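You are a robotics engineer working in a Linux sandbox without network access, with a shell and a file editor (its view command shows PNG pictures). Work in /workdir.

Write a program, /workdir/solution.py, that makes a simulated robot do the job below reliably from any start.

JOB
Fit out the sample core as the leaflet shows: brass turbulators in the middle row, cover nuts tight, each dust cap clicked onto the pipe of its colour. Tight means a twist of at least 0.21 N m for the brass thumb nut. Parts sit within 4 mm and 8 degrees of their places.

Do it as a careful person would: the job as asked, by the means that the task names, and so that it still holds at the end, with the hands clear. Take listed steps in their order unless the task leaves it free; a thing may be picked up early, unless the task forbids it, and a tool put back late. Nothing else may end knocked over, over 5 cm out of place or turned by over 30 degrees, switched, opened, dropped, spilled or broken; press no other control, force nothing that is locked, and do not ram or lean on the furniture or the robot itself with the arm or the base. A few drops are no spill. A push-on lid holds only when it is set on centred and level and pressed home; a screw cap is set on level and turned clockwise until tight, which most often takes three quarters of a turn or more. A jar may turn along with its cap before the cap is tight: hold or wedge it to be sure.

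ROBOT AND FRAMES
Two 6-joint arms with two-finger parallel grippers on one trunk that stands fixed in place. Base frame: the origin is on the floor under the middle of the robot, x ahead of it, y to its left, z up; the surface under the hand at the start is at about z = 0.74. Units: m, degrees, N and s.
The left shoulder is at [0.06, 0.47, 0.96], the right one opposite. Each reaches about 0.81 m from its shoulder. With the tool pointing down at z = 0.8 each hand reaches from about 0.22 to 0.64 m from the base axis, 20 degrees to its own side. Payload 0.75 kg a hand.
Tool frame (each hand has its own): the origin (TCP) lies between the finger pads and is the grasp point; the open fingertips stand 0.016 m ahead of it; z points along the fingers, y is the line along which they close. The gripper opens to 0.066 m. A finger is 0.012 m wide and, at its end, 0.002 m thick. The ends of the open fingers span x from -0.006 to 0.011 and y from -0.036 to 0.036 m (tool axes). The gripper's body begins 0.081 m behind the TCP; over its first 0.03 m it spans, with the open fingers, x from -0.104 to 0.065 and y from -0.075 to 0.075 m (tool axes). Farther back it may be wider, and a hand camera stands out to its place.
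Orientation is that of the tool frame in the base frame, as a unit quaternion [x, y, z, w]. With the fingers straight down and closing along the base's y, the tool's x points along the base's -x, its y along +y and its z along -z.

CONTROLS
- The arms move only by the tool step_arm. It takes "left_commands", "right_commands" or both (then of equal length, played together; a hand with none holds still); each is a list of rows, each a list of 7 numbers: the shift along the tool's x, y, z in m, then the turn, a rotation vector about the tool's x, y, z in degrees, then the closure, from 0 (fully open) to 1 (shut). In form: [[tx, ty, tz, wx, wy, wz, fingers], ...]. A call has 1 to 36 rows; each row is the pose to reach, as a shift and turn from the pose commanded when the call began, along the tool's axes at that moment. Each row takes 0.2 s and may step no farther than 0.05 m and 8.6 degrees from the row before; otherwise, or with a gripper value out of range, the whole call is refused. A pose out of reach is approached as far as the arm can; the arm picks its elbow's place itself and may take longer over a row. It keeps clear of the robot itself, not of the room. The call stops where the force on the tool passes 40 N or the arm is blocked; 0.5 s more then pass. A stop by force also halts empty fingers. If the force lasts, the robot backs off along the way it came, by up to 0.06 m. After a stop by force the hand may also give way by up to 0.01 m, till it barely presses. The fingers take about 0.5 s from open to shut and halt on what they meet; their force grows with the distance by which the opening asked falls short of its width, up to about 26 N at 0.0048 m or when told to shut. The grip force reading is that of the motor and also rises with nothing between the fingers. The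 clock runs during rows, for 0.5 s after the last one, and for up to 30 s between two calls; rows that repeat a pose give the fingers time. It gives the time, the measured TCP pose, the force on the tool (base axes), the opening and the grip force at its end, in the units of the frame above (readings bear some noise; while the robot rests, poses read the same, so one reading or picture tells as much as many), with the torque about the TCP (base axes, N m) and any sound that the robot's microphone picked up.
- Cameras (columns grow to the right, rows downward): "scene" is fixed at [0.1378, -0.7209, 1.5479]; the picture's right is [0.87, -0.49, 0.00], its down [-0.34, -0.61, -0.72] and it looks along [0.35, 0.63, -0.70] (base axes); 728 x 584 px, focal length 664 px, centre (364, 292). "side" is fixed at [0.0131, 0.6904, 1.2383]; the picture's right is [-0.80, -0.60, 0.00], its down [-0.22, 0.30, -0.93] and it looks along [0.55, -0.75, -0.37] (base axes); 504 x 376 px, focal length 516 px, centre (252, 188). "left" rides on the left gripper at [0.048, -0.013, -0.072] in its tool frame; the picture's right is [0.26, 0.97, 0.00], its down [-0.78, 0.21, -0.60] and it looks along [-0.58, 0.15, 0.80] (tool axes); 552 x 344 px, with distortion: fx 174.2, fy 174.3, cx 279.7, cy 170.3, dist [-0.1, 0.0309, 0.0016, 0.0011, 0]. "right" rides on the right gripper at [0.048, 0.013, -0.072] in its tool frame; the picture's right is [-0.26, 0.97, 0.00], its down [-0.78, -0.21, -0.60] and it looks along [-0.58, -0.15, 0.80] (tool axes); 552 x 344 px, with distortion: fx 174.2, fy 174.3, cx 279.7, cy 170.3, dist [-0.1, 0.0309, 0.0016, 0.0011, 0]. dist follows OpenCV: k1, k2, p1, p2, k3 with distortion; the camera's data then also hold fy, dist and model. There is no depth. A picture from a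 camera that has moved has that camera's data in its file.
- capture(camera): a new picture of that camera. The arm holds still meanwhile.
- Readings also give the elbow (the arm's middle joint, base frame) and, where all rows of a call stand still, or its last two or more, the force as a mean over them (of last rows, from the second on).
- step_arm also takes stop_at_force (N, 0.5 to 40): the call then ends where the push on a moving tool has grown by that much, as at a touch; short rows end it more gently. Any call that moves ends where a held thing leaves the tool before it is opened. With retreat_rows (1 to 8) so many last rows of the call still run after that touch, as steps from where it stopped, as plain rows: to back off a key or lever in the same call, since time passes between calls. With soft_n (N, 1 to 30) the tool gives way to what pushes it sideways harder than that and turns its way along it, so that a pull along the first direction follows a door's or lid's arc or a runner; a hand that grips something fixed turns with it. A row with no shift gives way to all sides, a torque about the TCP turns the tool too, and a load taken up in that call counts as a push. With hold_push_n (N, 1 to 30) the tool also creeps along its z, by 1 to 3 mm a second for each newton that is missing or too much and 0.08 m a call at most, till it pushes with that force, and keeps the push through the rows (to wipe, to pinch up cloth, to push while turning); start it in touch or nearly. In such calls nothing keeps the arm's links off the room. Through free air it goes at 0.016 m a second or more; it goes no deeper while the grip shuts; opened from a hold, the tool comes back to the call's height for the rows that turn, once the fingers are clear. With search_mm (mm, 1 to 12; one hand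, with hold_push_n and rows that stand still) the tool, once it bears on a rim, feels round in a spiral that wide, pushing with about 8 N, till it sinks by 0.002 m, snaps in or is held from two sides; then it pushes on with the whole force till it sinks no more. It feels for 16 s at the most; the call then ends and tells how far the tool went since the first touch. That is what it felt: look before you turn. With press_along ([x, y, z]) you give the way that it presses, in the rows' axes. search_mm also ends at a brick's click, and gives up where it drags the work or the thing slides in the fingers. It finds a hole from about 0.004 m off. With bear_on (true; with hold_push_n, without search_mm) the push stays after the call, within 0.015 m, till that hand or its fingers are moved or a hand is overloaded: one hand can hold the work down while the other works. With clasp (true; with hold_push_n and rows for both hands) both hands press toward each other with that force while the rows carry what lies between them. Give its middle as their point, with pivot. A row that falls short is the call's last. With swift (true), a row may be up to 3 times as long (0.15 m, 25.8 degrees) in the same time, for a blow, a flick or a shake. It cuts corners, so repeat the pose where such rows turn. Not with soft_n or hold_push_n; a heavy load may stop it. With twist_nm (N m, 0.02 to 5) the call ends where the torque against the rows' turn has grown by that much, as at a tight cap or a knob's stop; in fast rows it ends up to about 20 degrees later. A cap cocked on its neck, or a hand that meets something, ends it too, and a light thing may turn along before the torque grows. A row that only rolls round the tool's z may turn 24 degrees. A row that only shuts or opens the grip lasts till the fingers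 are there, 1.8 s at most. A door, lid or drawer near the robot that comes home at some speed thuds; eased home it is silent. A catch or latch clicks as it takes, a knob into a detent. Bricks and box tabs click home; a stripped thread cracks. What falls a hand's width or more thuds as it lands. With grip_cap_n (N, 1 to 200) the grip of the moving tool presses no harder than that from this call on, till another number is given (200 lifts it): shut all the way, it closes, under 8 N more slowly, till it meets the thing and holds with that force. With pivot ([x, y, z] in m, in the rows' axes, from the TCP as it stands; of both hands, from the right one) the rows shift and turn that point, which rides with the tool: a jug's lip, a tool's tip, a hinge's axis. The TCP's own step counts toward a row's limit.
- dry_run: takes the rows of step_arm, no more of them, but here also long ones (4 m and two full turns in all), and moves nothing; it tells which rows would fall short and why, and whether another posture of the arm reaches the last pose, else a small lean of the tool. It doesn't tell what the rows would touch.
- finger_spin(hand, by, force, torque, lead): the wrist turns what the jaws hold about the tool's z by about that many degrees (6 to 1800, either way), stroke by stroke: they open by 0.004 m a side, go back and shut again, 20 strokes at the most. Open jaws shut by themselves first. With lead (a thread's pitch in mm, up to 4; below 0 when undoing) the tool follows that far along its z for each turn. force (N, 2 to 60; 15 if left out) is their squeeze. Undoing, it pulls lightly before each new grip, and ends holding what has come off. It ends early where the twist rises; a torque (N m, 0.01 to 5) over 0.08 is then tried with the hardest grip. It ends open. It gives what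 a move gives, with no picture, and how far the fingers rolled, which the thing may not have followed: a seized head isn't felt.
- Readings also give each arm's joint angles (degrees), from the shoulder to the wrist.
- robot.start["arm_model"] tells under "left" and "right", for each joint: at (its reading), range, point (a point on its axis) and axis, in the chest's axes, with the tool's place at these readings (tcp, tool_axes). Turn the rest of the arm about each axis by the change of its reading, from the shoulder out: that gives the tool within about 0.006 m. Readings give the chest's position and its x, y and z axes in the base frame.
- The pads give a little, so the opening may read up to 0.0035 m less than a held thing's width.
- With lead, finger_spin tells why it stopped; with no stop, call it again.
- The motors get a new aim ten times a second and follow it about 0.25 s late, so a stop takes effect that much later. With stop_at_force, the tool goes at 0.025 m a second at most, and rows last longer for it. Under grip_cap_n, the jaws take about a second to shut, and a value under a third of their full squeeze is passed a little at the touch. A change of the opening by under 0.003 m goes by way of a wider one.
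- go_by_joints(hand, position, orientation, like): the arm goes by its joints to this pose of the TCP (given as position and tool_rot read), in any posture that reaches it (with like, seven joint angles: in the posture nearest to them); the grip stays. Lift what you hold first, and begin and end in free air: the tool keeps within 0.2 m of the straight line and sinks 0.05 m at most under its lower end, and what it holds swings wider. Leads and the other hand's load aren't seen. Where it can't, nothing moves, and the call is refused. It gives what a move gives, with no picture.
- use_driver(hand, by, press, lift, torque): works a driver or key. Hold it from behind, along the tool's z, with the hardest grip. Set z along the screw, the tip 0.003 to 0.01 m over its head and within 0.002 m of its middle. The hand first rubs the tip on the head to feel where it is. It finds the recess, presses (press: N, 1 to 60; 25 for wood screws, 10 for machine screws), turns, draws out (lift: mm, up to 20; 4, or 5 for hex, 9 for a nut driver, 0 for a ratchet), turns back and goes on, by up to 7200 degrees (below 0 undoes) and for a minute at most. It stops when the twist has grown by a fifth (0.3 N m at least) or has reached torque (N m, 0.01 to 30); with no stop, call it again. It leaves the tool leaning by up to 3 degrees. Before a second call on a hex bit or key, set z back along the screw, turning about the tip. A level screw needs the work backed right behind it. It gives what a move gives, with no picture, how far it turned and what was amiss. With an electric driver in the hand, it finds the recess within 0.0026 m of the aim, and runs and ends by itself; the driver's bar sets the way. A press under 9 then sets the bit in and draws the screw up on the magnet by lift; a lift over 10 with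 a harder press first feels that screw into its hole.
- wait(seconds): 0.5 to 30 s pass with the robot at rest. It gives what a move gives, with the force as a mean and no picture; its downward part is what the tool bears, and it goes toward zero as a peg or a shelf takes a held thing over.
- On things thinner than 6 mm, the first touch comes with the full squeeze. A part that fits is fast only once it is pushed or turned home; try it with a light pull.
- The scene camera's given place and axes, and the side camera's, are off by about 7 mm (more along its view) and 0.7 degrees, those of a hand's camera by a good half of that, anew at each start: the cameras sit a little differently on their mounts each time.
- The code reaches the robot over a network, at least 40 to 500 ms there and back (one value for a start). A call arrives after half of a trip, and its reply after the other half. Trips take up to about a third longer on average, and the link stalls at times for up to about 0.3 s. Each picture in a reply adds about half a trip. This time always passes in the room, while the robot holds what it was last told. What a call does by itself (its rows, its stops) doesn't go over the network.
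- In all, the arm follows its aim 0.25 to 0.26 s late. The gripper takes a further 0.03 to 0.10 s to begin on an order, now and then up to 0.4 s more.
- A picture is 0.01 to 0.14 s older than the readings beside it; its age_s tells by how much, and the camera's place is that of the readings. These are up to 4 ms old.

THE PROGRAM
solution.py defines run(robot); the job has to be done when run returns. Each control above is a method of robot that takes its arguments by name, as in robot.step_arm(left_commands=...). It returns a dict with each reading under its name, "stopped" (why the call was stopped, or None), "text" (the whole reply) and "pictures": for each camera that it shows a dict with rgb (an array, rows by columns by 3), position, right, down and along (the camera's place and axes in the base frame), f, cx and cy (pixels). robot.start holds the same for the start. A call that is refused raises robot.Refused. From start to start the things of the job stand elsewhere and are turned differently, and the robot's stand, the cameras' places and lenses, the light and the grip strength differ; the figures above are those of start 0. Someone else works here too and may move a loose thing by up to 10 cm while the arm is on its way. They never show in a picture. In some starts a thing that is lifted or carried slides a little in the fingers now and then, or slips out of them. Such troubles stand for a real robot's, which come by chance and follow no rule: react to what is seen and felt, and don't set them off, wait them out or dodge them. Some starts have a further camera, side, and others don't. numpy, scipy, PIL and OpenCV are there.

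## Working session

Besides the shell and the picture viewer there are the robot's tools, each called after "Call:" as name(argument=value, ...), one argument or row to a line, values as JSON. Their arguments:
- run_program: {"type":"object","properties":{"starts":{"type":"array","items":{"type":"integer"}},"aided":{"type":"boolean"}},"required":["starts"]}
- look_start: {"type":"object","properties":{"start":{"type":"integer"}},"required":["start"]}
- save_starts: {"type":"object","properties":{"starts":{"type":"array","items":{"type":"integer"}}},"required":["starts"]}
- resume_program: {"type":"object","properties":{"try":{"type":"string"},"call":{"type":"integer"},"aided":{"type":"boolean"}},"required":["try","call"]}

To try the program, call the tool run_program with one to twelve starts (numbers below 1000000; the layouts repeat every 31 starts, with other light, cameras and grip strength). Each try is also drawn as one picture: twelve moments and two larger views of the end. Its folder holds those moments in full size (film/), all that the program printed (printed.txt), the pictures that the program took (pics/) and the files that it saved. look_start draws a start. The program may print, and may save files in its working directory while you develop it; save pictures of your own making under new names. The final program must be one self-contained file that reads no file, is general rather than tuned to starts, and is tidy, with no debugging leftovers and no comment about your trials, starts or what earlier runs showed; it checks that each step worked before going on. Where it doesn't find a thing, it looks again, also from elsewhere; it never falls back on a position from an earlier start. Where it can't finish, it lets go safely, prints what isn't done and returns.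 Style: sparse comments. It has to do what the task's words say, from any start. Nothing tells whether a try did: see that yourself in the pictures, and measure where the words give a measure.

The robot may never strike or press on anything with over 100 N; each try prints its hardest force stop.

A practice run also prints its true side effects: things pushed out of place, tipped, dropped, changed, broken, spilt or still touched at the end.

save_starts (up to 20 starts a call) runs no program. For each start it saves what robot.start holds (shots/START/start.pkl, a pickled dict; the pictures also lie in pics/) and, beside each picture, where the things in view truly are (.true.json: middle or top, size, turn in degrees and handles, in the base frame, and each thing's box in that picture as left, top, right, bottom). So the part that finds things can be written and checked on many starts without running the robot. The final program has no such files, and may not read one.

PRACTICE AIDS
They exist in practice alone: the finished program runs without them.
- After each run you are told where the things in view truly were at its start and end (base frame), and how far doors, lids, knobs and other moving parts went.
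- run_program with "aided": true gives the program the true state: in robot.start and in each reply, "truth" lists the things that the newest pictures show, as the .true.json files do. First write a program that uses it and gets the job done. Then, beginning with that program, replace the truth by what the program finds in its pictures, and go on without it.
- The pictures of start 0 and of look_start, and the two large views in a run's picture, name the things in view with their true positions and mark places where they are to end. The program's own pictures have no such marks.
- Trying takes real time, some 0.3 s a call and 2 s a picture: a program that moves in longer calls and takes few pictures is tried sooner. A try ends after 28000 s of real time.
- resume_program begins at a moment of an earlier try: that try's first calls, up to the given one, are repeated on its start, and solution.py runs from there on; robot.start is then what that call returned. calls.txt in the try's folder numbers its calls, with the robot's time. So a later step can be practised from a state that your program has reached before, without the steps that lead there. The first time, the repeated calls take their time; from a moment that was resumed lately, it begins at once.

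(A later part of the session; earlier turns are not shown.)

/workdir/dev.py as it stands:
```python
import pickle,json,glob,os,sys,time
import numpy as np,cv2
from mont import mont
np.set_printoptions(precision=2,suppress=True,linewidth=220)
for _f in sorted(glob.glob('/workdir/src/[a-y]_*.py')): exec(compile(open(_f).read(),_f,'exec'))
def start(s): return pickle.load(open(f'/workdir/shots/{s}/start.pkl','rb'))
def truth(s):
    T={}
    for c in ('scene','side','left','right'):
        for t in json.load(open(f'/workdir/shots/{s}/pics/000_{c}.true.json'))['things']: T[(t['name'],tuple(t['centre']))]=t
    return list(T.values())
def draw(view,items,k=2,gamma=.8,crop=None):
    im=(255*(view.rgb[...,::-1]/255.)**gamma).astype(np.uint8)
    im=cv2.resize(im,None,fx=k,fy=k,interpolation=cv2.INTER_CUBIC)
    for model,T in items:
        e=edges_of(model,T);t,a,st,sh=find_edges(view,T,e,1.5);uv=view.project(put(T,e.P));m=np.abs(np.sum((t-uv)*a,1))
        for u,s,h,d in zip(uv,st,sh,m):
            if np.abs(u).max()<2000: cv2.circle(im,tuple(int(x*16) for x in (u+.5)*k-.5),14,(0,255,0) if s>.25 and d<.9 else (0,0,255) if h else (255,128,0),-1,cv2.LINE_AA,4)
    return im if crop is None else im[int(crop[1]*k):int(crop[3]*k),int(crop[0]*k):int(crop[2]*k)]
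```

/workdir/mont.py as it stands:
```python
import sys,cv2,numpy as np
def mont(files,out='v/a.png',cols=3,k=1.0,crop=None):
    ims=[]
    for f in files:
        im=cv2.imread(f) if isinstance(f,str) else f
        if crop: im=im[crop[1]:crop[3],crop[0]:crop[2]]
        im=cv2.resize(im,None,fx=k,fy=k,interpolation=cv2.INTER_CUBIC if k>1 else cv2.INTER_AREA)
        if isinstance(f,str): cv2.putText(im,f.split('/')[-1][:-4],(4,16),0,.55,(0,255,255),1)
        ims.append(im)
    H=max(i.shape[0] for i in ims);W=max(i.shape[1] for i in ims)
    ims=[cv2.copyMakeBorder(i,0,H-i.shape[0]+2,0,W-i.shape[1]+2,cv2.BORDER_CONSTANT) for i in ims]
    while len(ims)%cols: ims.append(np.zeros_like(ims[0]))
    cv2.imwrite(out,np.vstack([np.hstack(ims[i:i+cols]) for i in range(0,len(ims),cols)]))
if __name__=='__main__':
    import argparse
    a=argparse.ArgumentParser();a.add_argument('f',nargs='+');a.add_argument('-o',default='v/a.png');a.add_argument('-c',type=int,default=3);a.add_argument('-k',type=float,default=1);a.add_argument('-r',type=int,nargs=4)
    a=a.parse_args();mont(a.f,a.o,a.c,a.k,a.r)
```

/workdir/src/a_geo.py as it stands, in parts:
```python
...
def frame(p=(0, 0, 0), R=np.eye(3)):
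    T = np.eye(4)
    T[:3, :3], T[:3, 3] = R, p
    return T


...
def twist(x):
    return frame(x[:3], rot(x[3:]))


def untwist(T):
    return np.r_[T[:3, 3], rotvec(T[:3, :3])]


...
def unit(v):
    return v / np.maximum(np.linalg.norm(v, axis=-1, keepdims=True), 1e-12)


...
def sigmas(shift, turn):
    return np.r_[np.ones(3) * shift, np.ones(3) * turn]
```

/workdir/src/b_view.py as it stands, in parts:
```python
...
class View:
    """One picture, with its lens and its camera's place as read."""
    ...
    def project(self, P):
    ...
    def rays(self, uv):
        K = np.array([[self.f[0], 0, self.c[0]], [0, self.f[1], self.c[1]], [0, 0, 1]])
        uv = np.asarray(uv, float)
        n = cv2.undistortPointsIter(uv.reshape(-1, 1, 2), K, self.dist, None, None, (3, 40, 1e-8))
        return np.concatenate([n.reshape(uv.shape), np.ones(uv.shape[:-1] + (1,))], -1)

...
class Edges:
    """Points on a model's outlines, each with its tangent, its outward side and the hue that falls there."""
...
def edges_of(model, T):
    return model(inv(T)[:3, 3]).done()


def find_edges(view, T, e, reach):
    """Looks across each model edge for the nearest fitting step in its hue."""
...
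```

View /workdir/start0/pics/000_scene.png

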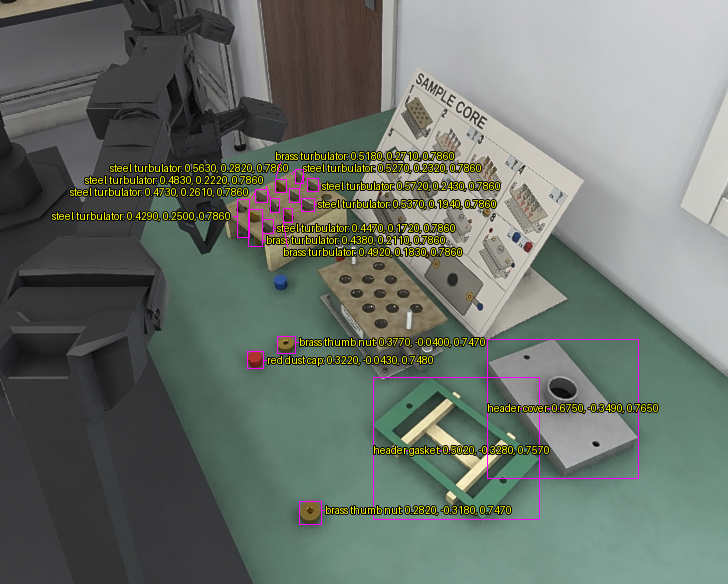

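```bash
cd /workdir; ls runs/005_start9/pics | head -100 | tr '\n' ' '; cat shots/9/pics/000_scene.true.json | head -c 2500; python -c "
import pickle
s=pickle.load(open('shots/9/start.pkl','rb'));print(s['arm_model']);print(s['text'])"
```

```text
000_left.json 000_left.png 000_right.json 000_right.png 000_scene.json 000_scene.png 000_side.json 000_side.png 003_left.json 003_left.png 007_left.json 007_left.png 010_left.json 010_left.png 013_left.json 013_left.png 017_left.json 017_left.png 020_left.json 020_left.png 023_left.json 023_left.png 027_left.json 027_left.png 030_left.json 030_left.png 033_left.json 033_left.png 037_left.json 037_left.png 040_left.json 040_left.png 043_left.json 043_left.png 046_left.json 046_left.png 050_left.json 050_left.png 053_left.json 053_left.png 056_left.json 056_left.png 060_left.json 060_left.png 063_left.json 063_left.png 066_left.json 066_left.png 070_left.json 070_left.png 073_left.json 073_left.png 075_left.json 075_left.png 077_left.json 077_left.png 080_left.json 080_left.png 082_left.json 082_left.png 085_left.json 085_left.png 087_left.json 087_left.png 089_left.json 089_left.png 090_scene.json 090_scene.png 091_side.json 091_side.png 095_left.json 095_left.png 097_left.json 097_left.png 099_left.json 099_left.png 102_left.json 102_left.png 104_left.json 104_left.png 108_left.json 108_left.png 112_left.json 112_left.png 117_left.json 117_left.png 121_left.json 121_left.png 125_left.json 125_left.png 130_left.json 130_left.png 134_left.json 134_left.png 139_left.json 139_left.png 143_left.json 143_left.png 148_left.json 148_left.png {"time_s": 0.0, "things": [{"name": "steel turbulator", "centre": [0.394, 0.232, 0.786], "size": [0.028, 0.018, 0.08], "yaw": -107.0, "tilt": 0, "foot_top_z": [0.746, 0.826], "box": [388, 455, 397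, 485]}, {"name": "steel turbulator", "centre": [0.383, 0.153, 0.786], "size": [0.028, 0.018, 0.08], "yaw": -98.0, "tilt": 0, "foot_top_z": [0.746, 0.826], "box": [374, 399, 384, 449]}, {"name": "steel turbulator", "centre": [0.44, 0.225, 0.786], "size": [0.028, 0.018, 0.08], "yaw": -89.0, "tilt": 0, "foot_top_z": [0.746, 0.826], "box": [347, 463, 359, 492]}, {"name": "steel turbulator", "centre": [0.434, 0.186, 0.786], "size": [0.028, 0.018, 0.08], "yaw": -107.0, "tilt": 0, "foot_top_z": [0.746, 0.826], "box": [342, 432, 349, 484]}, {"name": "steel turbulator", "centre": [0.48, 0.179, 0.786], "size": [0.028, 0.018, 0.08], "yaw": -98.0, "tilt": 0, "foot_top_z": [0.746, 0.826], "box": [301, 439, 310, 488]}, {"name": "steel turbulator", "centre": [0.474, 0.14, 0.786], "size": [0.028, 0.018, 0.08], "yaw": -89.0, "tilt": 0, "foot_top_z": [0.746, 0.826], "box": [297, 411, 306, 459]}, {"name": "steel turbulator", "centre": [0.531, 0.212, 0.786], "size": [0.028, 0.018, 0.08], "yaw": -107.0, "tilt": 0, "foot_top_z": [0.746, 0.826], "box": [264, 476, 271, 507]}, {"name": "steel turbulator", "centre": [0.525, 0.173, 0.786], "size": [0.028, 0.018, 0.08], "yaw": -98.0, "tilt": 0, "foot_top_z": [0.746, 0.826], "box": [261, 445, 274, 498]}, {"name": "brass turbulator", "centre": [0.388, 0.193, 0.786], "size": [0.028, 0.018, 0.08], "yaw": -89.0, "tilt": 0, "foot_top_z": [0.746, 0.826], "box": [380, 427, 393, 477]}, {"name": "brass turbulator", "centre": [0.428, 0.146, 0.786], "size": [0.028, 0.018, 0.08], "yaw": -107.0, "tilt": 0, "foot_top_z": [0.746, 0.826], "box": [336, 404, 343, 455]}, {"name": "brass turbulator", "centre": [0.485, 0.219, 0.786], "size": [0.028, 0.018, 0.08], "yaw": -98.0, "tilt": 0, "foot_top_z": [0.746, 0.826], "box": [306, 469, 314, 500]}, {"name": "header gasket",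 "centre": [0.429, -0.325, 0.757], "size": [0.2, 0.124, 0.002], "yaw": -70.0, "tilt": 0, "foot_top_z": [0.756, 0.758], "box": [192, 184, 306, 270]}, {"name": "header cover", "centre": [0.644, -0.363, 0.765], "size": [0.2, 0.12, 0.05], "yaw": -79.0, "tilt": 0, "foot_top_z": [0.74, 0.79], "box": [67, 191, 178, 289]}, {"name": "brass thumb nut", "centre": [0.373, -0.041, 0.747], "size": [0.028, 0.028, 0.015], "yaw": -114.0, "tilt": 0, "foot_top_z": [0.74, 0.755], "box": [329, 327, 348, 346]}, {"nam{'left': {'at': [32.27, 3.83, 0.0, 86.7, -0.04, 90.2, 32.17], 'range': [[-175.0, 175.0], [-104.0, 70.0], [0.0, 0.0], [2.0, 178.0], [-175.0, 175.0], [-105.0, 126.0], [-175.0, 175.0]], 'point': [[0.06, 0.47, -0.048], [0.06, 0.47, 0.0], [0.06, 0.47, 0.0], [0.1272, 0.4276, 0.2954], [0.2963, 0.3208, 0.2935], [0.3808, 0.2674, 0.2926], [0.3797, 0.2682, 0.1879]], 'axis': [[0.0, 0.0, -1.0], [0.5339, 0.8455, 0.0], [0.0, 0.0, 0.0], [0.5339, 0.8455, 0.0], [-0.8455, 0.5339, 0.0092], [0.5339, 0.8455, 0.0007], [0.0102, -0.0074, 0.9999]], 'slides': [False, False, False, False, False, False, False], 'tcp': [0.3788, 0.2689, 0.0929], 'tool_axes': [[-1.0, 0.001, 0.0095], [0.0011, 1.0, 0.0073], [-0.0094, 0.0074, -0.9999]]}, 'right': {'at': [53.39, 23.88, 0.0, 68.38, -0.07, 88.47, 53.31], 'range': [[-175.0, 175.0], [-104.0, 70.0], [0.0, 0.0], [2.0, 178.0], [-175.0, 175.0], [-105.0, 126.0], [-175.0, 175.0]], 'point': [[0.06, -0.47, -0.0481], [0.06, -0.47, 0.0], [0.06, -0.47, 0.0], [0.1649, -0.3288, 0.2502], [0.2841, -0.1684, 0.2423], [0.3437, -0.0881, 0.2384], [0.343, -0.0893, 0.1336]], 'axis': [[0.0, 0.0, 1.0], [-0.8028, 0.5963, 0.0], [0.0, 0.0, 0.0], [-0.8028, 0.5963, 0.0], [0.5958, 0.8021, -0.0395], [-0.8028, 0.5963, -0.0012], [-0.0067, -0.011, -0.9999]], 'slides': [False, False, False, False, False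, False, False], 'tcp': [0.3424, -0.0903, 0.0386], 'tool_axes': [[-1.0, -0.0007, 0.0059], [-0.0007, 0.9999, -0.011], [-0.0059, -0.011, -0.9999]]}}
time_s: 0.0
left_position: [0.3787, 0.2688, 1.053]
left_tool_rot: [0.001, 1.0, 0.003, -0.004]
left_force: [0.3, 0.5, 0.5]
left_moment: [-0.05, 0.01, 0.0]
left_opening: 0.0659
left_gripper_force: 0.1
left_joint angles: [32.3, 3.8, 0.0, 86.7, 0.0, 90.2, 32.2]
left_elbow: [0.1254, 0.4252, 1.2558]
right_position: [0.3425, -0.0901, 0.9987]
right_tool_rot: [0.0, 1.0, -0.005, -0.003]
right_force: [-0.2, 0.3, -0.3]
right_moment: [0.0, 0.01, -0.01]
right_opening: 0.0662
right_gripper_force: 0.0
right_joint angles: [53.4, 23.9, 0.0, 68.4, -0.1, 88.5, 53.3]
right_elbow: [0.1668, -0.3281, 1.2093]
chest position: [-0.0, 0.0003, 0.9599]
chest axes: [[1.0, 0.0, 0.0], [0.0, 1.0, 0.0], [0.0, 0.0, 1.0]]
```

```bash
cd /workdir; P=runs/005_start9/pics; ls $P | grep png | tr '\n' ' '; python mont.py $P/003_left.png $P/073_left.png $P/075_left.png $P/095_left.png $P/097_left.png $P/099_left.png -c 2 -k 1.6
```

```text
000_left.png 000_right.png 000_scene.png 000_side.png 003_left.png 007_left.png 010_left.png 013_left.png 017_left.png 020_left.png 023_left.png 027_left.png 030_left.png 033_left.png 037_left.png 040_left.png 043_left.png 046_left.png 050_left.png 053_left.png 056_left.png 060_left.png 063_left.png 066_left.png 070_left.png 073_left.png 075_left.png 077_left.png 080_left.png 082_left.png 085_left.png 087_left.png 089_left.png 090_scene.png 091_side.png 095_left.png 097_left.png 099_left.png 102_left.png 104_left.png 108_left.png 112_left.png 117_left.png 121_left.png 125_left.png 130_left.png 134_left.png 139_left.png 143_left.png 148_left.png 154_right.png 156_right.png 158_right.png 160_right.png 163_right.png 166_right.png 169_right.png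 172_right.png 176_right.png 179_right.png 182_right.png 185_right.png 189_right.png 192_right.png 195_right.png 198_right.png 202_right.png 205_right.png 208_right.png 211_right.png 215_right.png 217_right.png 219_right.png 221_right.png 224_right.png 226_right.png 229_right.png 231_left.png 234_right.png 236_left.png 238_right.png 240_left.png 242_right.png 244_left.png 247_right.png 249_left.png 251_right.png 253_left.png 
```

View /workdir/v/a.png

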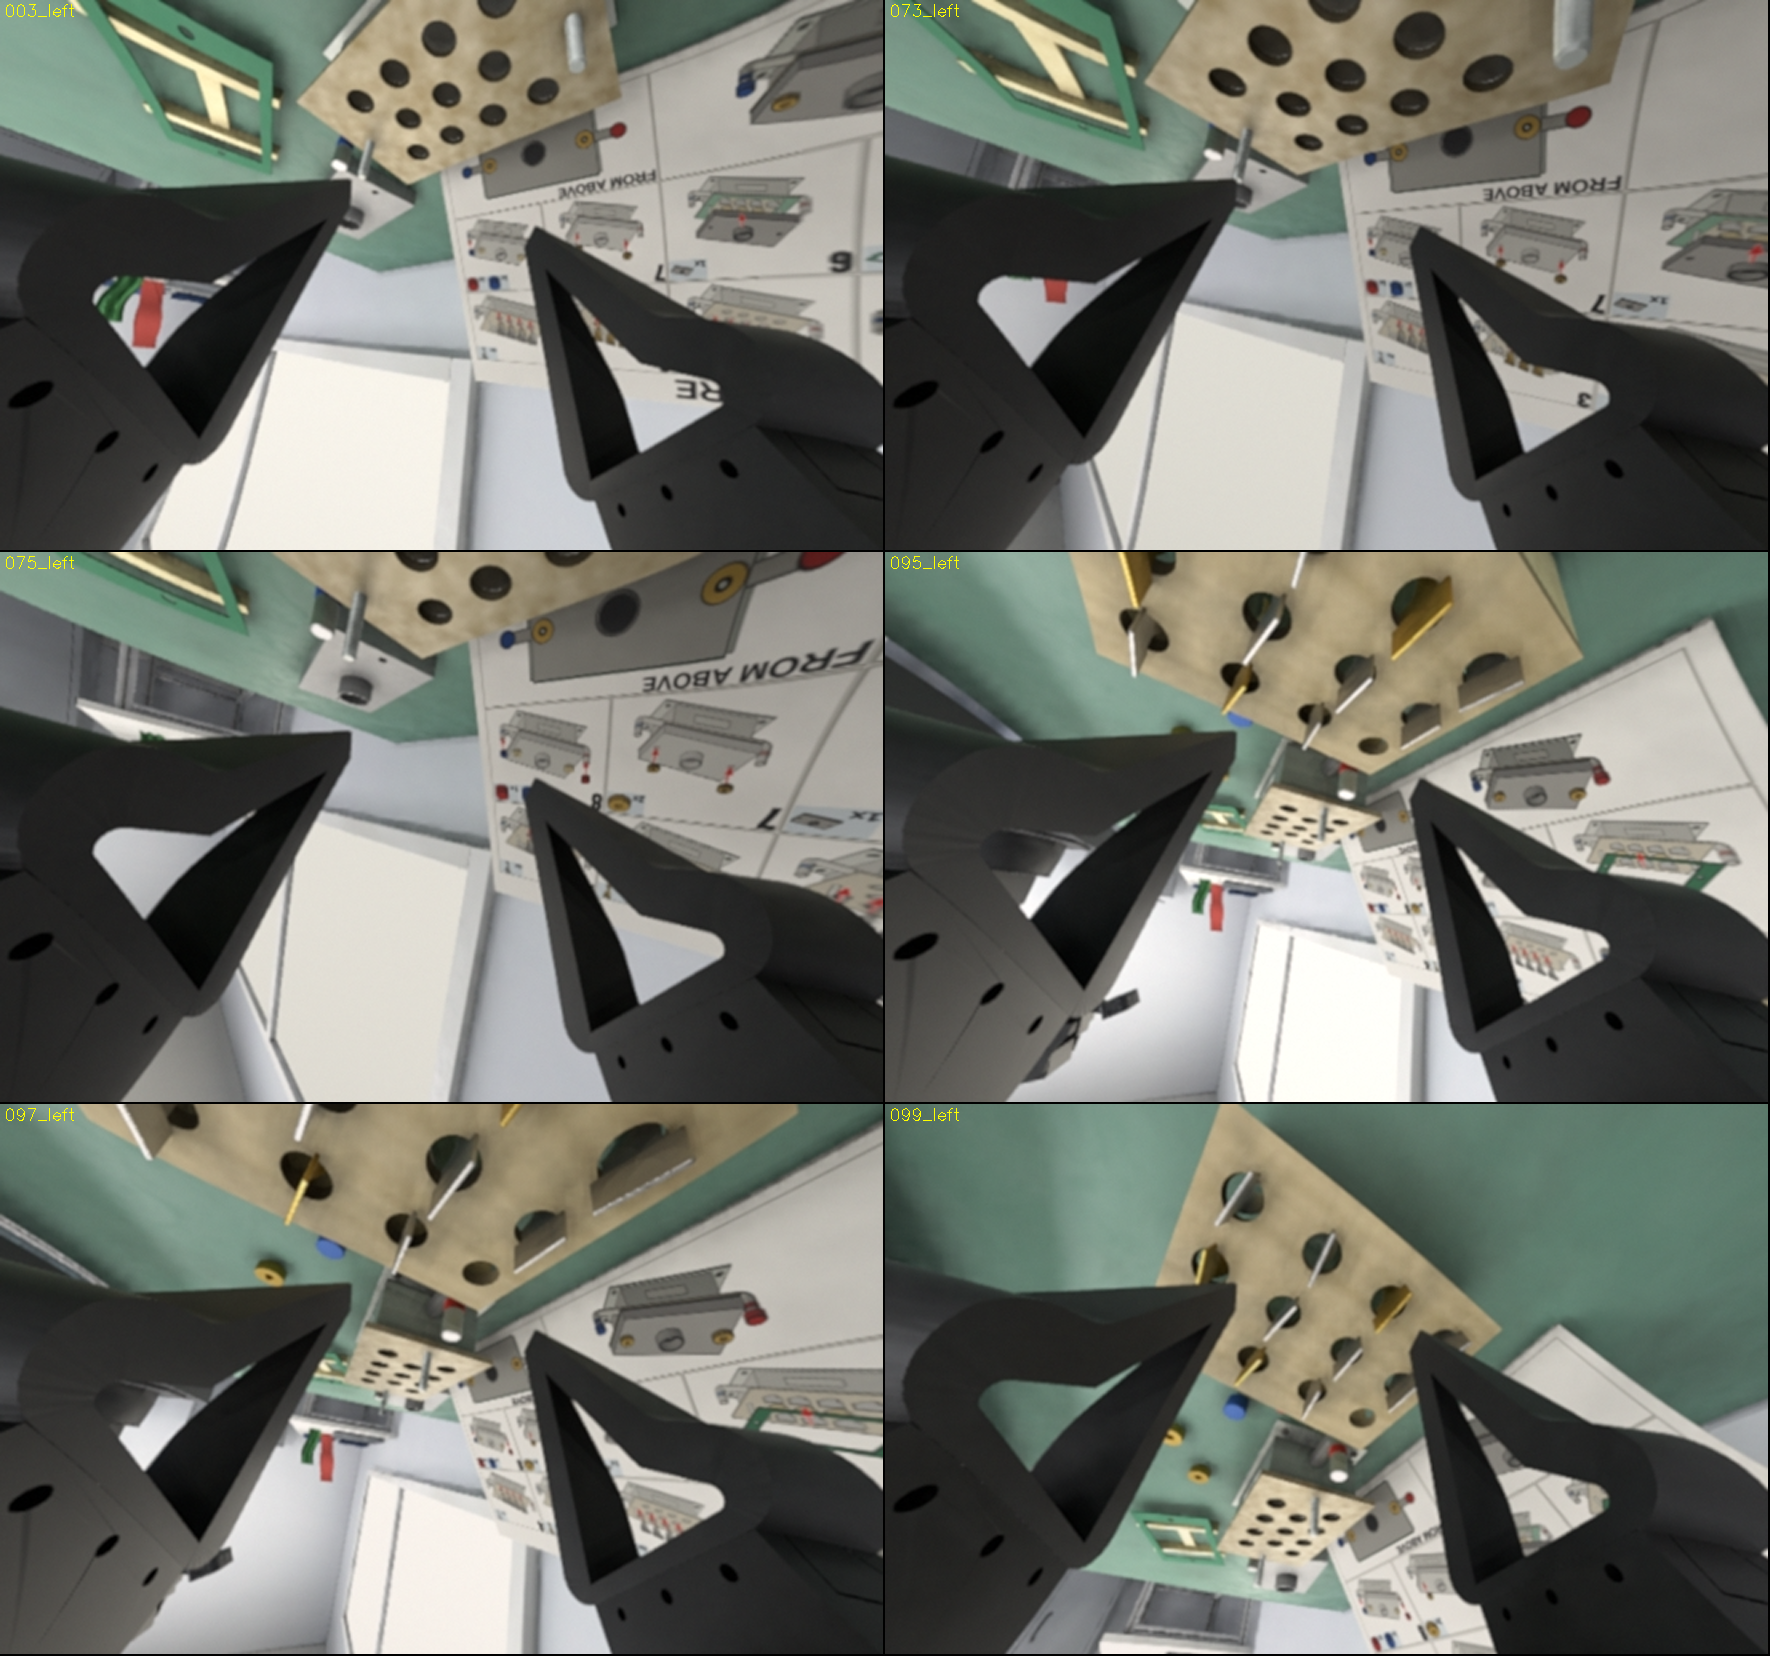

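```bash
cd /workdir; cat > t5.py <<'E'
from dev import *
L=[m for m in pickle.load(open('runs/005_start9/log.pkl','rb')) if m[0]=='pic' and m[1] in('left','right')][-12:]
ims=[]
for i in (0,4,10):
    m=L[i];v=View(m[2]['pictures'][m[1]]);print(m[1],m[3])
    im=(255*(v.rgb[...,::-1]/255.)**.5).astype(np.uint8)
    ims.append(cv2.resize(im,None,fx=1.6,fy=1.6,interpolation=cv2.INTER_CUBIC))
    ims.append(cv2.resize(im[85:200,180:364],None,fx=4.8,fy=4.8,interpolation=cv2.INTER_CUBIC))
mont(ims,cols=2)
E
python t5.py
```

```text
right 0.0662
right 0.0331
right 0.0001
```

View /workdir/v/a.png

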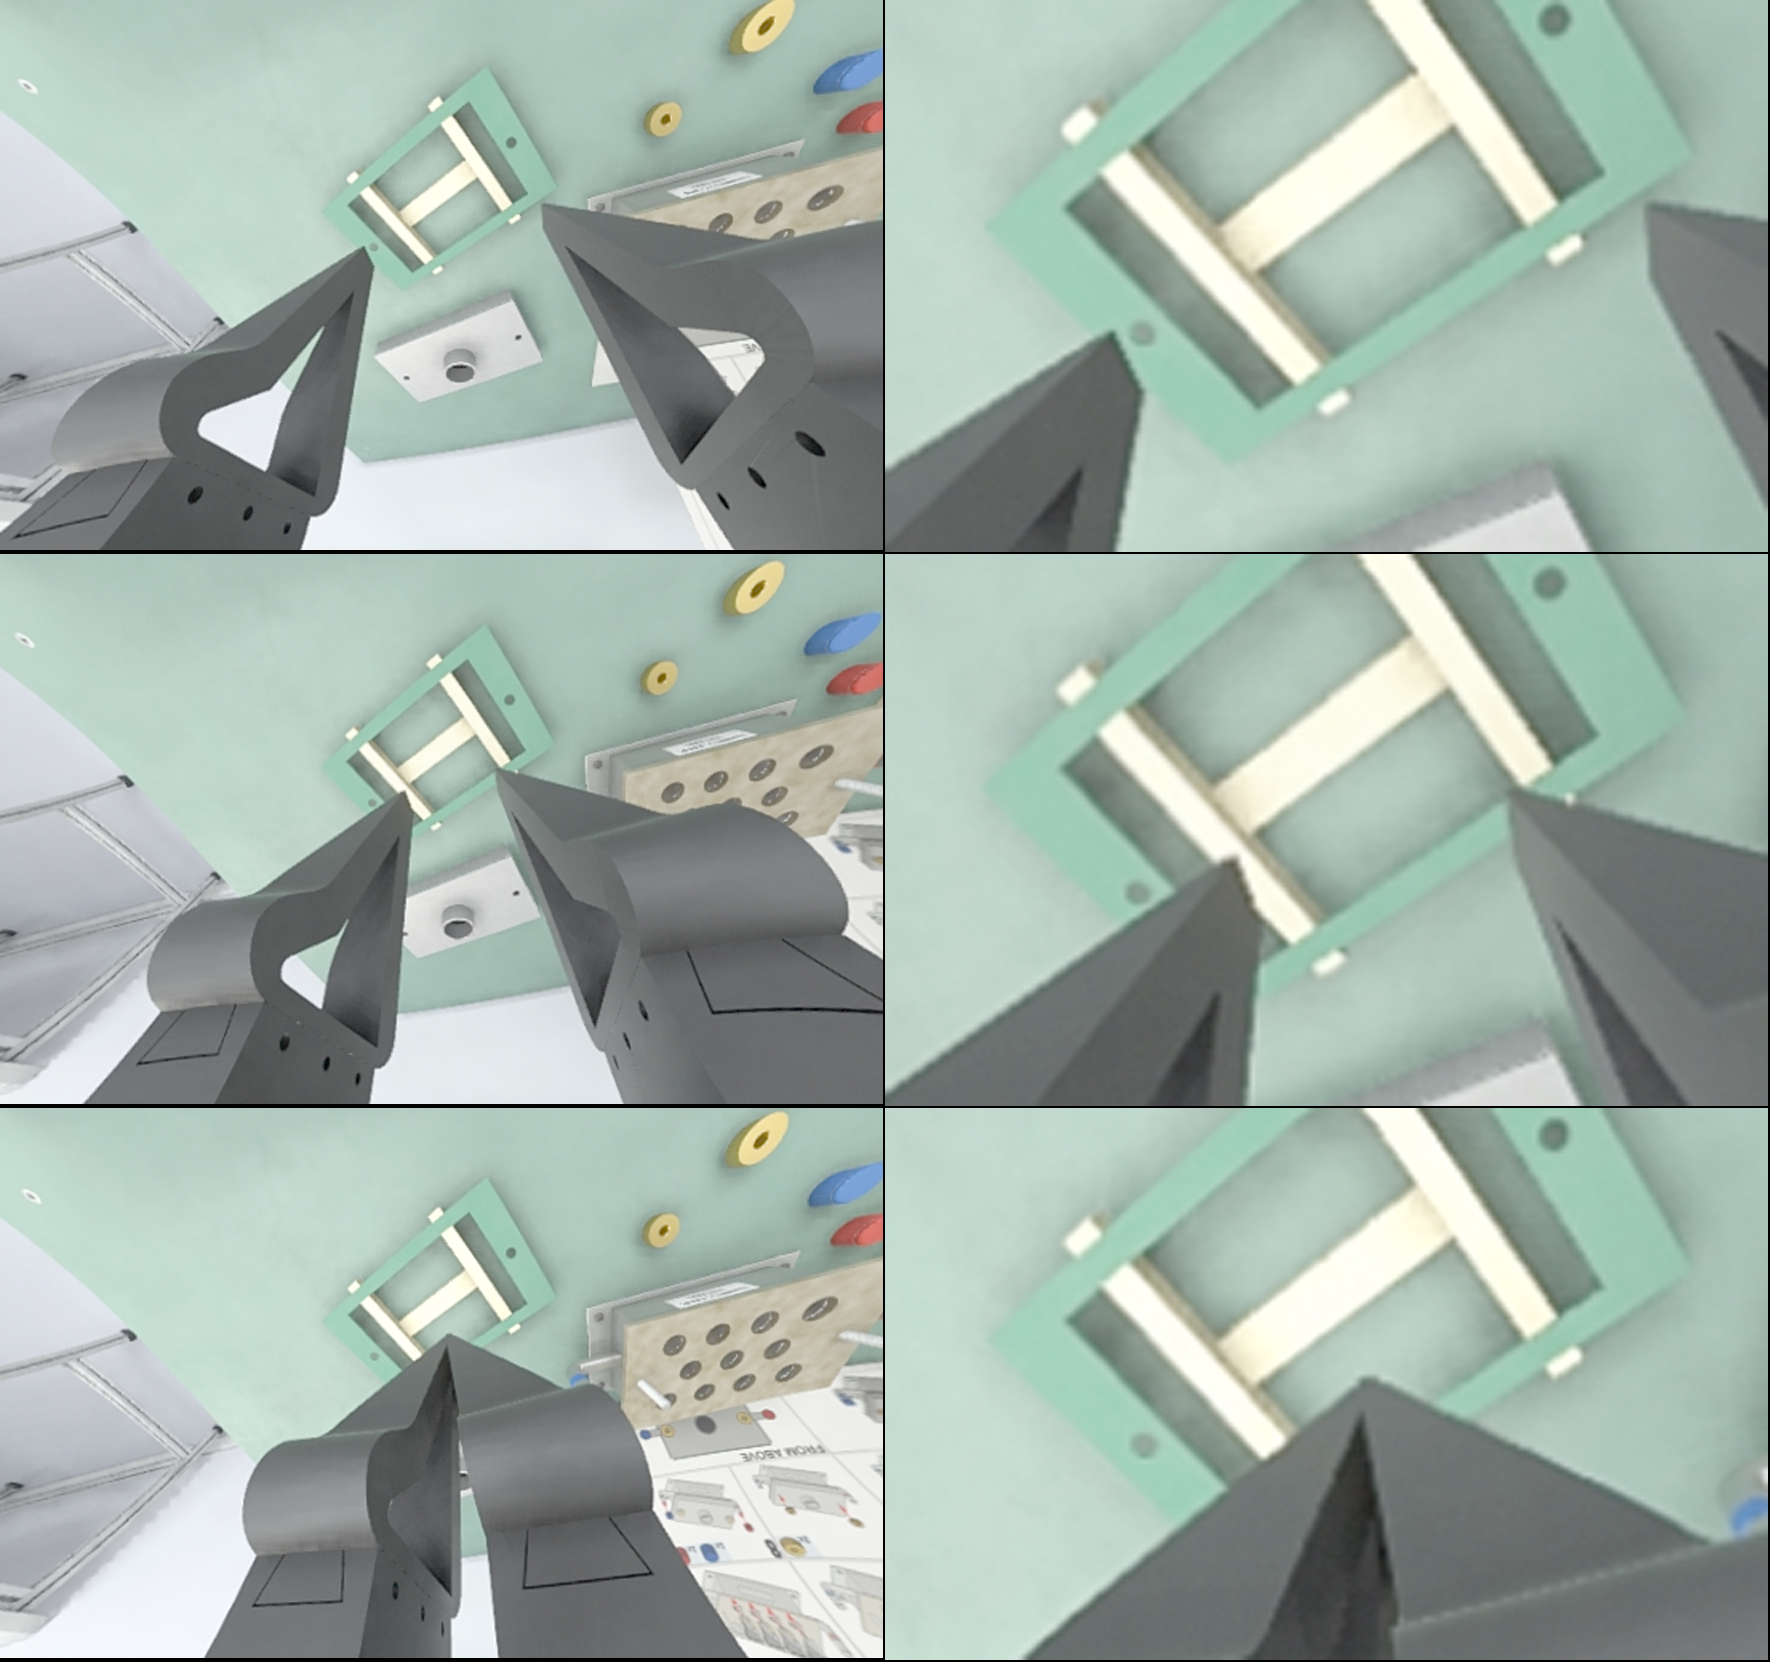

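```bash
cd /workdir; cat > t6.py <<'E'
from dev import *
from scipy.optimize import least_squares
def tool_of(r,h): return frame(r[h+'_position'],Rotation.from_quat(r[h+'_tool_rot']).as_matrix())
pics=[]
for s in range(31):
    st=start(s)
    for h in('left','right'):
        v=View(st['pictures'][h]);pics.append(((s,h),v,st[h+'_opening'],inv(tool_of(st,h))@v.pose))
for s in (0,2,9,13):
    L=[m for m in pickle.load(open(f'runs/005_start{s}/log.pkl','rb')) if m[0]=='pic' and m[1] in('left','right')][-12:-4]
    for m in L:
        v=View(m[2]['pictures'][m[1]]);pics.append(((s,m[1]),v,m[3],inv(frame(m[5],m[6]))@v.pose))
for h in('left','right'):
    M=np.array([untwist(p[3]) for p in pics if p[0][1]==h]);print(h,np.round(M.mean(0),5).tolist(),M.std(0)*1e3)
NOM={h:twist(np.array([untwist(p[3]) for p in pics if p[0][1]==h]).mean(0)) for h in('left','right')}
v=[p for p in pics if p[0]==(9,'right')][0][1];C=NOM['right']
def hit(uv,ax,val):
    d=C[:3,:3]@v.rays(np.array(uv));return (C[:3,3]+d*(val-C[ax,3])/d[ax])*1e3
print('A',hit((227.5,154.4),1,-.033),hit((338.75,127.5),1,.033),'B',hit((233.75,166.7),1,-.033),hit((339.4,141.7),1,.033))
print('B2',hit((208,312),1,-.035),hit((426,300),1,.035))
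for z in(-.01,-.02,-.03):print('A2',hit((144,211),2,z),hit((500,149),2,z))
pickle.dump((pics,NOM),open('/tmp/fp.pkl','wb')) if 0 else None
E
python t6.py
```

```text
left [0.04806, -0.01239, -0.07202, -0.54343, -0.41814, 1.26413] [0.64 0.63 0.31 1.67 1.35 1.15]
right [0.04842, 0.01271, -0.07297, -0.44786, -0.58257, 1.75874] [0.29 0.21 0.24 1.51 1.48 1.09]
A [  2.07 -33.    19.14] [ 7.31 33.    9.48] B [ -7.73 -33.    19.16] [-1.47 33.   10.32]
B2 [-23.63 -35.   -55.13] [ -8.49  35.   -60.18]
A2 [ -5.53 -83.87 -10.  ] [-10.41  98.24 -10.  ]
A2 [  3.03 -68.53 -20.  ] [ -1.06  84.66 -20.  ]
A2 [ 11.6  -53.19 -30.  ] [  8.28  71.07 -30.  ]
```

```bash
cd /workdir; cat >> t6.py <<'E'
for k in ((9,'right'),(2,'left'),(13,'left')):
    print(k,np.array([untwist(inv(NOM[k[1]])@p[3]) for p in pics if p[0]==k])*1e3)
print({a:b for a,b in start(9)['pictures']['right'].items() if a!='rgb'})
# model: A(x,u,z) B(x,u,z) B2(x,u)@z=-.05 ; A'(x,u)@z=.014 ; A2(x,u)@z=-.02
th=np.array([6,0,15.5,-4,0,15.5,-15,2,6,2,10,36.])*1e-3
def fing(th,op):
    def m(eye):
        e=Edges()
        for sg in(-1,1):
            P=lambda x,u,z:np.array([x,sg*(op/2+u),z])
            A,B,B2,A1,A2=P(*th[:3]),P(*th[3:6]),P(*th[6:8],-.05),P(*th[8:10],.014),P(*th[10:12],-.02)
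            for a,b,lo,hi,n,out,tag in((A,B,.2,.8,5,Z-sg*Y,0),(B,B2,.04,.85,14,-X-sg*Y,1),(A1,A2,.05,.7,12,X+sg*Y+Z,2)):
                e.add(a+np.linspace(lo,hi,n)[:,None]*(b-a),unit(b-a),out,LIGHT,-.5,tag)
        return e
    return m
keys=sorted({p[0] for p in pics});off={k:np.zeros(6) for k in keys}
SG=sigmas(.0025,.35*DEG);ST=np.array([2,.2,.5,2,.2,.5,10,3,3,2,10,15])*1e-3;th0=th.copy()
def Tof(k,o): return inv(NOM[k[1]]@twist(o))
for it,reach in enumerate((12,10,8,6,4,3,2,1.5,1.5)):
    n=12+6*len(keys);H=np.zeros((n,n));g=np.zeros(n);al=[]
    for k,v,op,_ in pics:
        T=Tof(k,off[k]);e=edges_of(fing(th,op),T);t,a,st,sh=find_edges(v,T,e,reach)
        def f(x): return np.sum((v.project(put(Tof(k,x[12:]),edges_of(fing(x[:12],op),T).P))-t)*a,1)
        x=np.r_[th,off[k]];r=f(x);J=np.column_stack([(f(x+d)-r)/1e-6 for d in np.eye(18)*1e-6])
        w=st/(1+(r/(.5*reach))**2)**2/.4**2;i=np.r_[np.arange(12),12+6*keys.index(k)+np.arange(6)]
        H[np.ix_(i,i)]+=J.T@(J*w[:,None]);g[i]-=J.T@(w*r);al+=list(np.abs(r[st>0]))
    S=np.r_[ST,np.tile(SG,len(keys))];x=np.r_[th-th0,np.concatenate([off[k] for k in keys])]
    d=np.linalg.solve(H+np.diag(S**-2),g-x/S**2);th=th+d[:12]
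    for j,k in enumerate(keys): off[k]=off[k]+d[12+6*j:18+6*j]
    print(reach,th*1e3,np.median(al),len(al))
for h in('left','right'):
    O=np.array([off[k] for k in keys if k[1]==h]);print(h,O.mean(0)*1e3,O.std(0)*1e3)
mont([draw(v,[(fing(th,op),Tof(k,off[k]))],2,.6,(130,90,430,290)) for k,v,op,_ in pics[:6]+pics[-8:-2]])
E
python t6.py | tail -32
```

```text
A [  2.07 -33.    19.14] [ 7.31 33.    9.48] B [ -7.73 -33.    19.16] [-1.47 33.   10.32]
B2 [-23.63 -35.   -55.13] [ -8.49  35.   -60.18]
A2 [ -5.53 -83.87 -10.  ] [-10.41  98.24 -10.  ]
A2 [  3.03 -68.53 -20.  ] [ -1.06  84.66 -20.  ]
A2 [ 11.6  -53.19 -30.  ] [  8.28  71.07 -30.  ]
(9, 'right') [[-0.17 -0.14  0.06 -1.45 -0.41 -1.77]
 [-0.12 -0.04 -0.09 -1.    1.04 -1.06]
 [-0.25 -0.19  0.1  -1.75 -0.96 -1.77]
 [-0.07  0.18 -0.22 -1.44 -0.55 -0.84]
 [ 0.02  0.1   0.06 -0.44 -0.82 -0.7 ]]
(2, 'left') [[ 0.39 -0.08 -0.27  1.81 -0.98  0.9 ]
 [ 0.76 -0.63 -0.36  0.58 -1.14  0.74]
 [ 0.62 -0.18 -0.4   3.78 -1.33  0.04]
 [ 0.57 -0.2  -0.41  3.56 -0.66  0.64]
 [ 0.45 -0.57 -0.18  1.31  0.13  0.11]]
(13, 'left') [[-0.76  0.47  0.09  2.09  1.48 -0.33]
 [-0.12  0.65 -0.03  1.49 -1.31  0.46]
 [-0.16  0.57  0.04  1.22 -0.03  0.8 ]
 [-0.16  0.57  0.04  1.32 -0.43 -0.38]
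 [-0.19  0.38  0.03 -0.87  0.47 -0.42]]
{'position': array([ 0.29, -0.08,  1.07]), 'right': array([ 0.25,  0.97, -0.01]), 'down': array([ 0.78, -0.2 ,  0.6 ]), 'along': array([ 0.57, -0.16, -0.8 ]), 'f': 174.2, 'cx': 279.7, 'cy': 170.3, 'fy': 174.3, 'dist': array([-0.1 ,  0.03,  0.  ,  0.  ,  0.  ]), 'model': 'radial', 'age_s': 0.039}
12 [  5.99   0.19  16.51  -2.65   0.36  14.89 -21.49   4.76   7.97   2.37  18.09   2.76] 3.536082386970537 5715
10 [  6.34   0.12  15.47  -2.1    0.27  15.71 -24.98   6.42   7.98   2.76  17.28   8.23] 0.7897218465804993 5716
8 [  6.42   0.23  15.56  -1.89   0.17  15.49 -25.45   6.73   8.11   2.79  16.32  13.05] 0.282201766967786 5763
6 [  5.85   0.23  15.56  -1.78   0.12  15.37 -25.78   6.84   8.13   2.86  15.55  16.1 ] 0.17514896392822166 5767
4 [  5.62   0.23  15.59  -1.71   0.07  15.29 -25.79   6.82   8.16   2.87  15.29  16.99] 0.13654232025147672 5753
3 [  5.51   0.21  15.57  -1.7    0.06  15.28 -25.67   6.78   8.18   2.83  15.23  17.16] 0.12216818332671454 5756
2 [  5.56   0.19  15.55  -1.68   0.05  15.24 -25.56   6.73   8.18   2.83  15.21  17.23] 0.11561352014541199 5746
1.5 [  5.61   0.18  15.52  -1.67   0.03  15.22 -25.49   6.7    8.2    2.81  15.21  17.24] 0.1116499304771449 5746
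1.5 [  5.61   0.18  15.52  -1.66   0.03  15.21 -25.47   6.68   8.2    2.82  15.21  17.25] 0.11031645536423 5746
left [ 0.13  0.49 -0.93 -0.61  1.81 -1.73] [2.41 2.21 3.94 2.95 5.16 4.91]
right [-0.61 -0.33  1.27  0.42 -1.28  1.37] [1.31 2.55 4.68 4.43 4.68 7.05]
```

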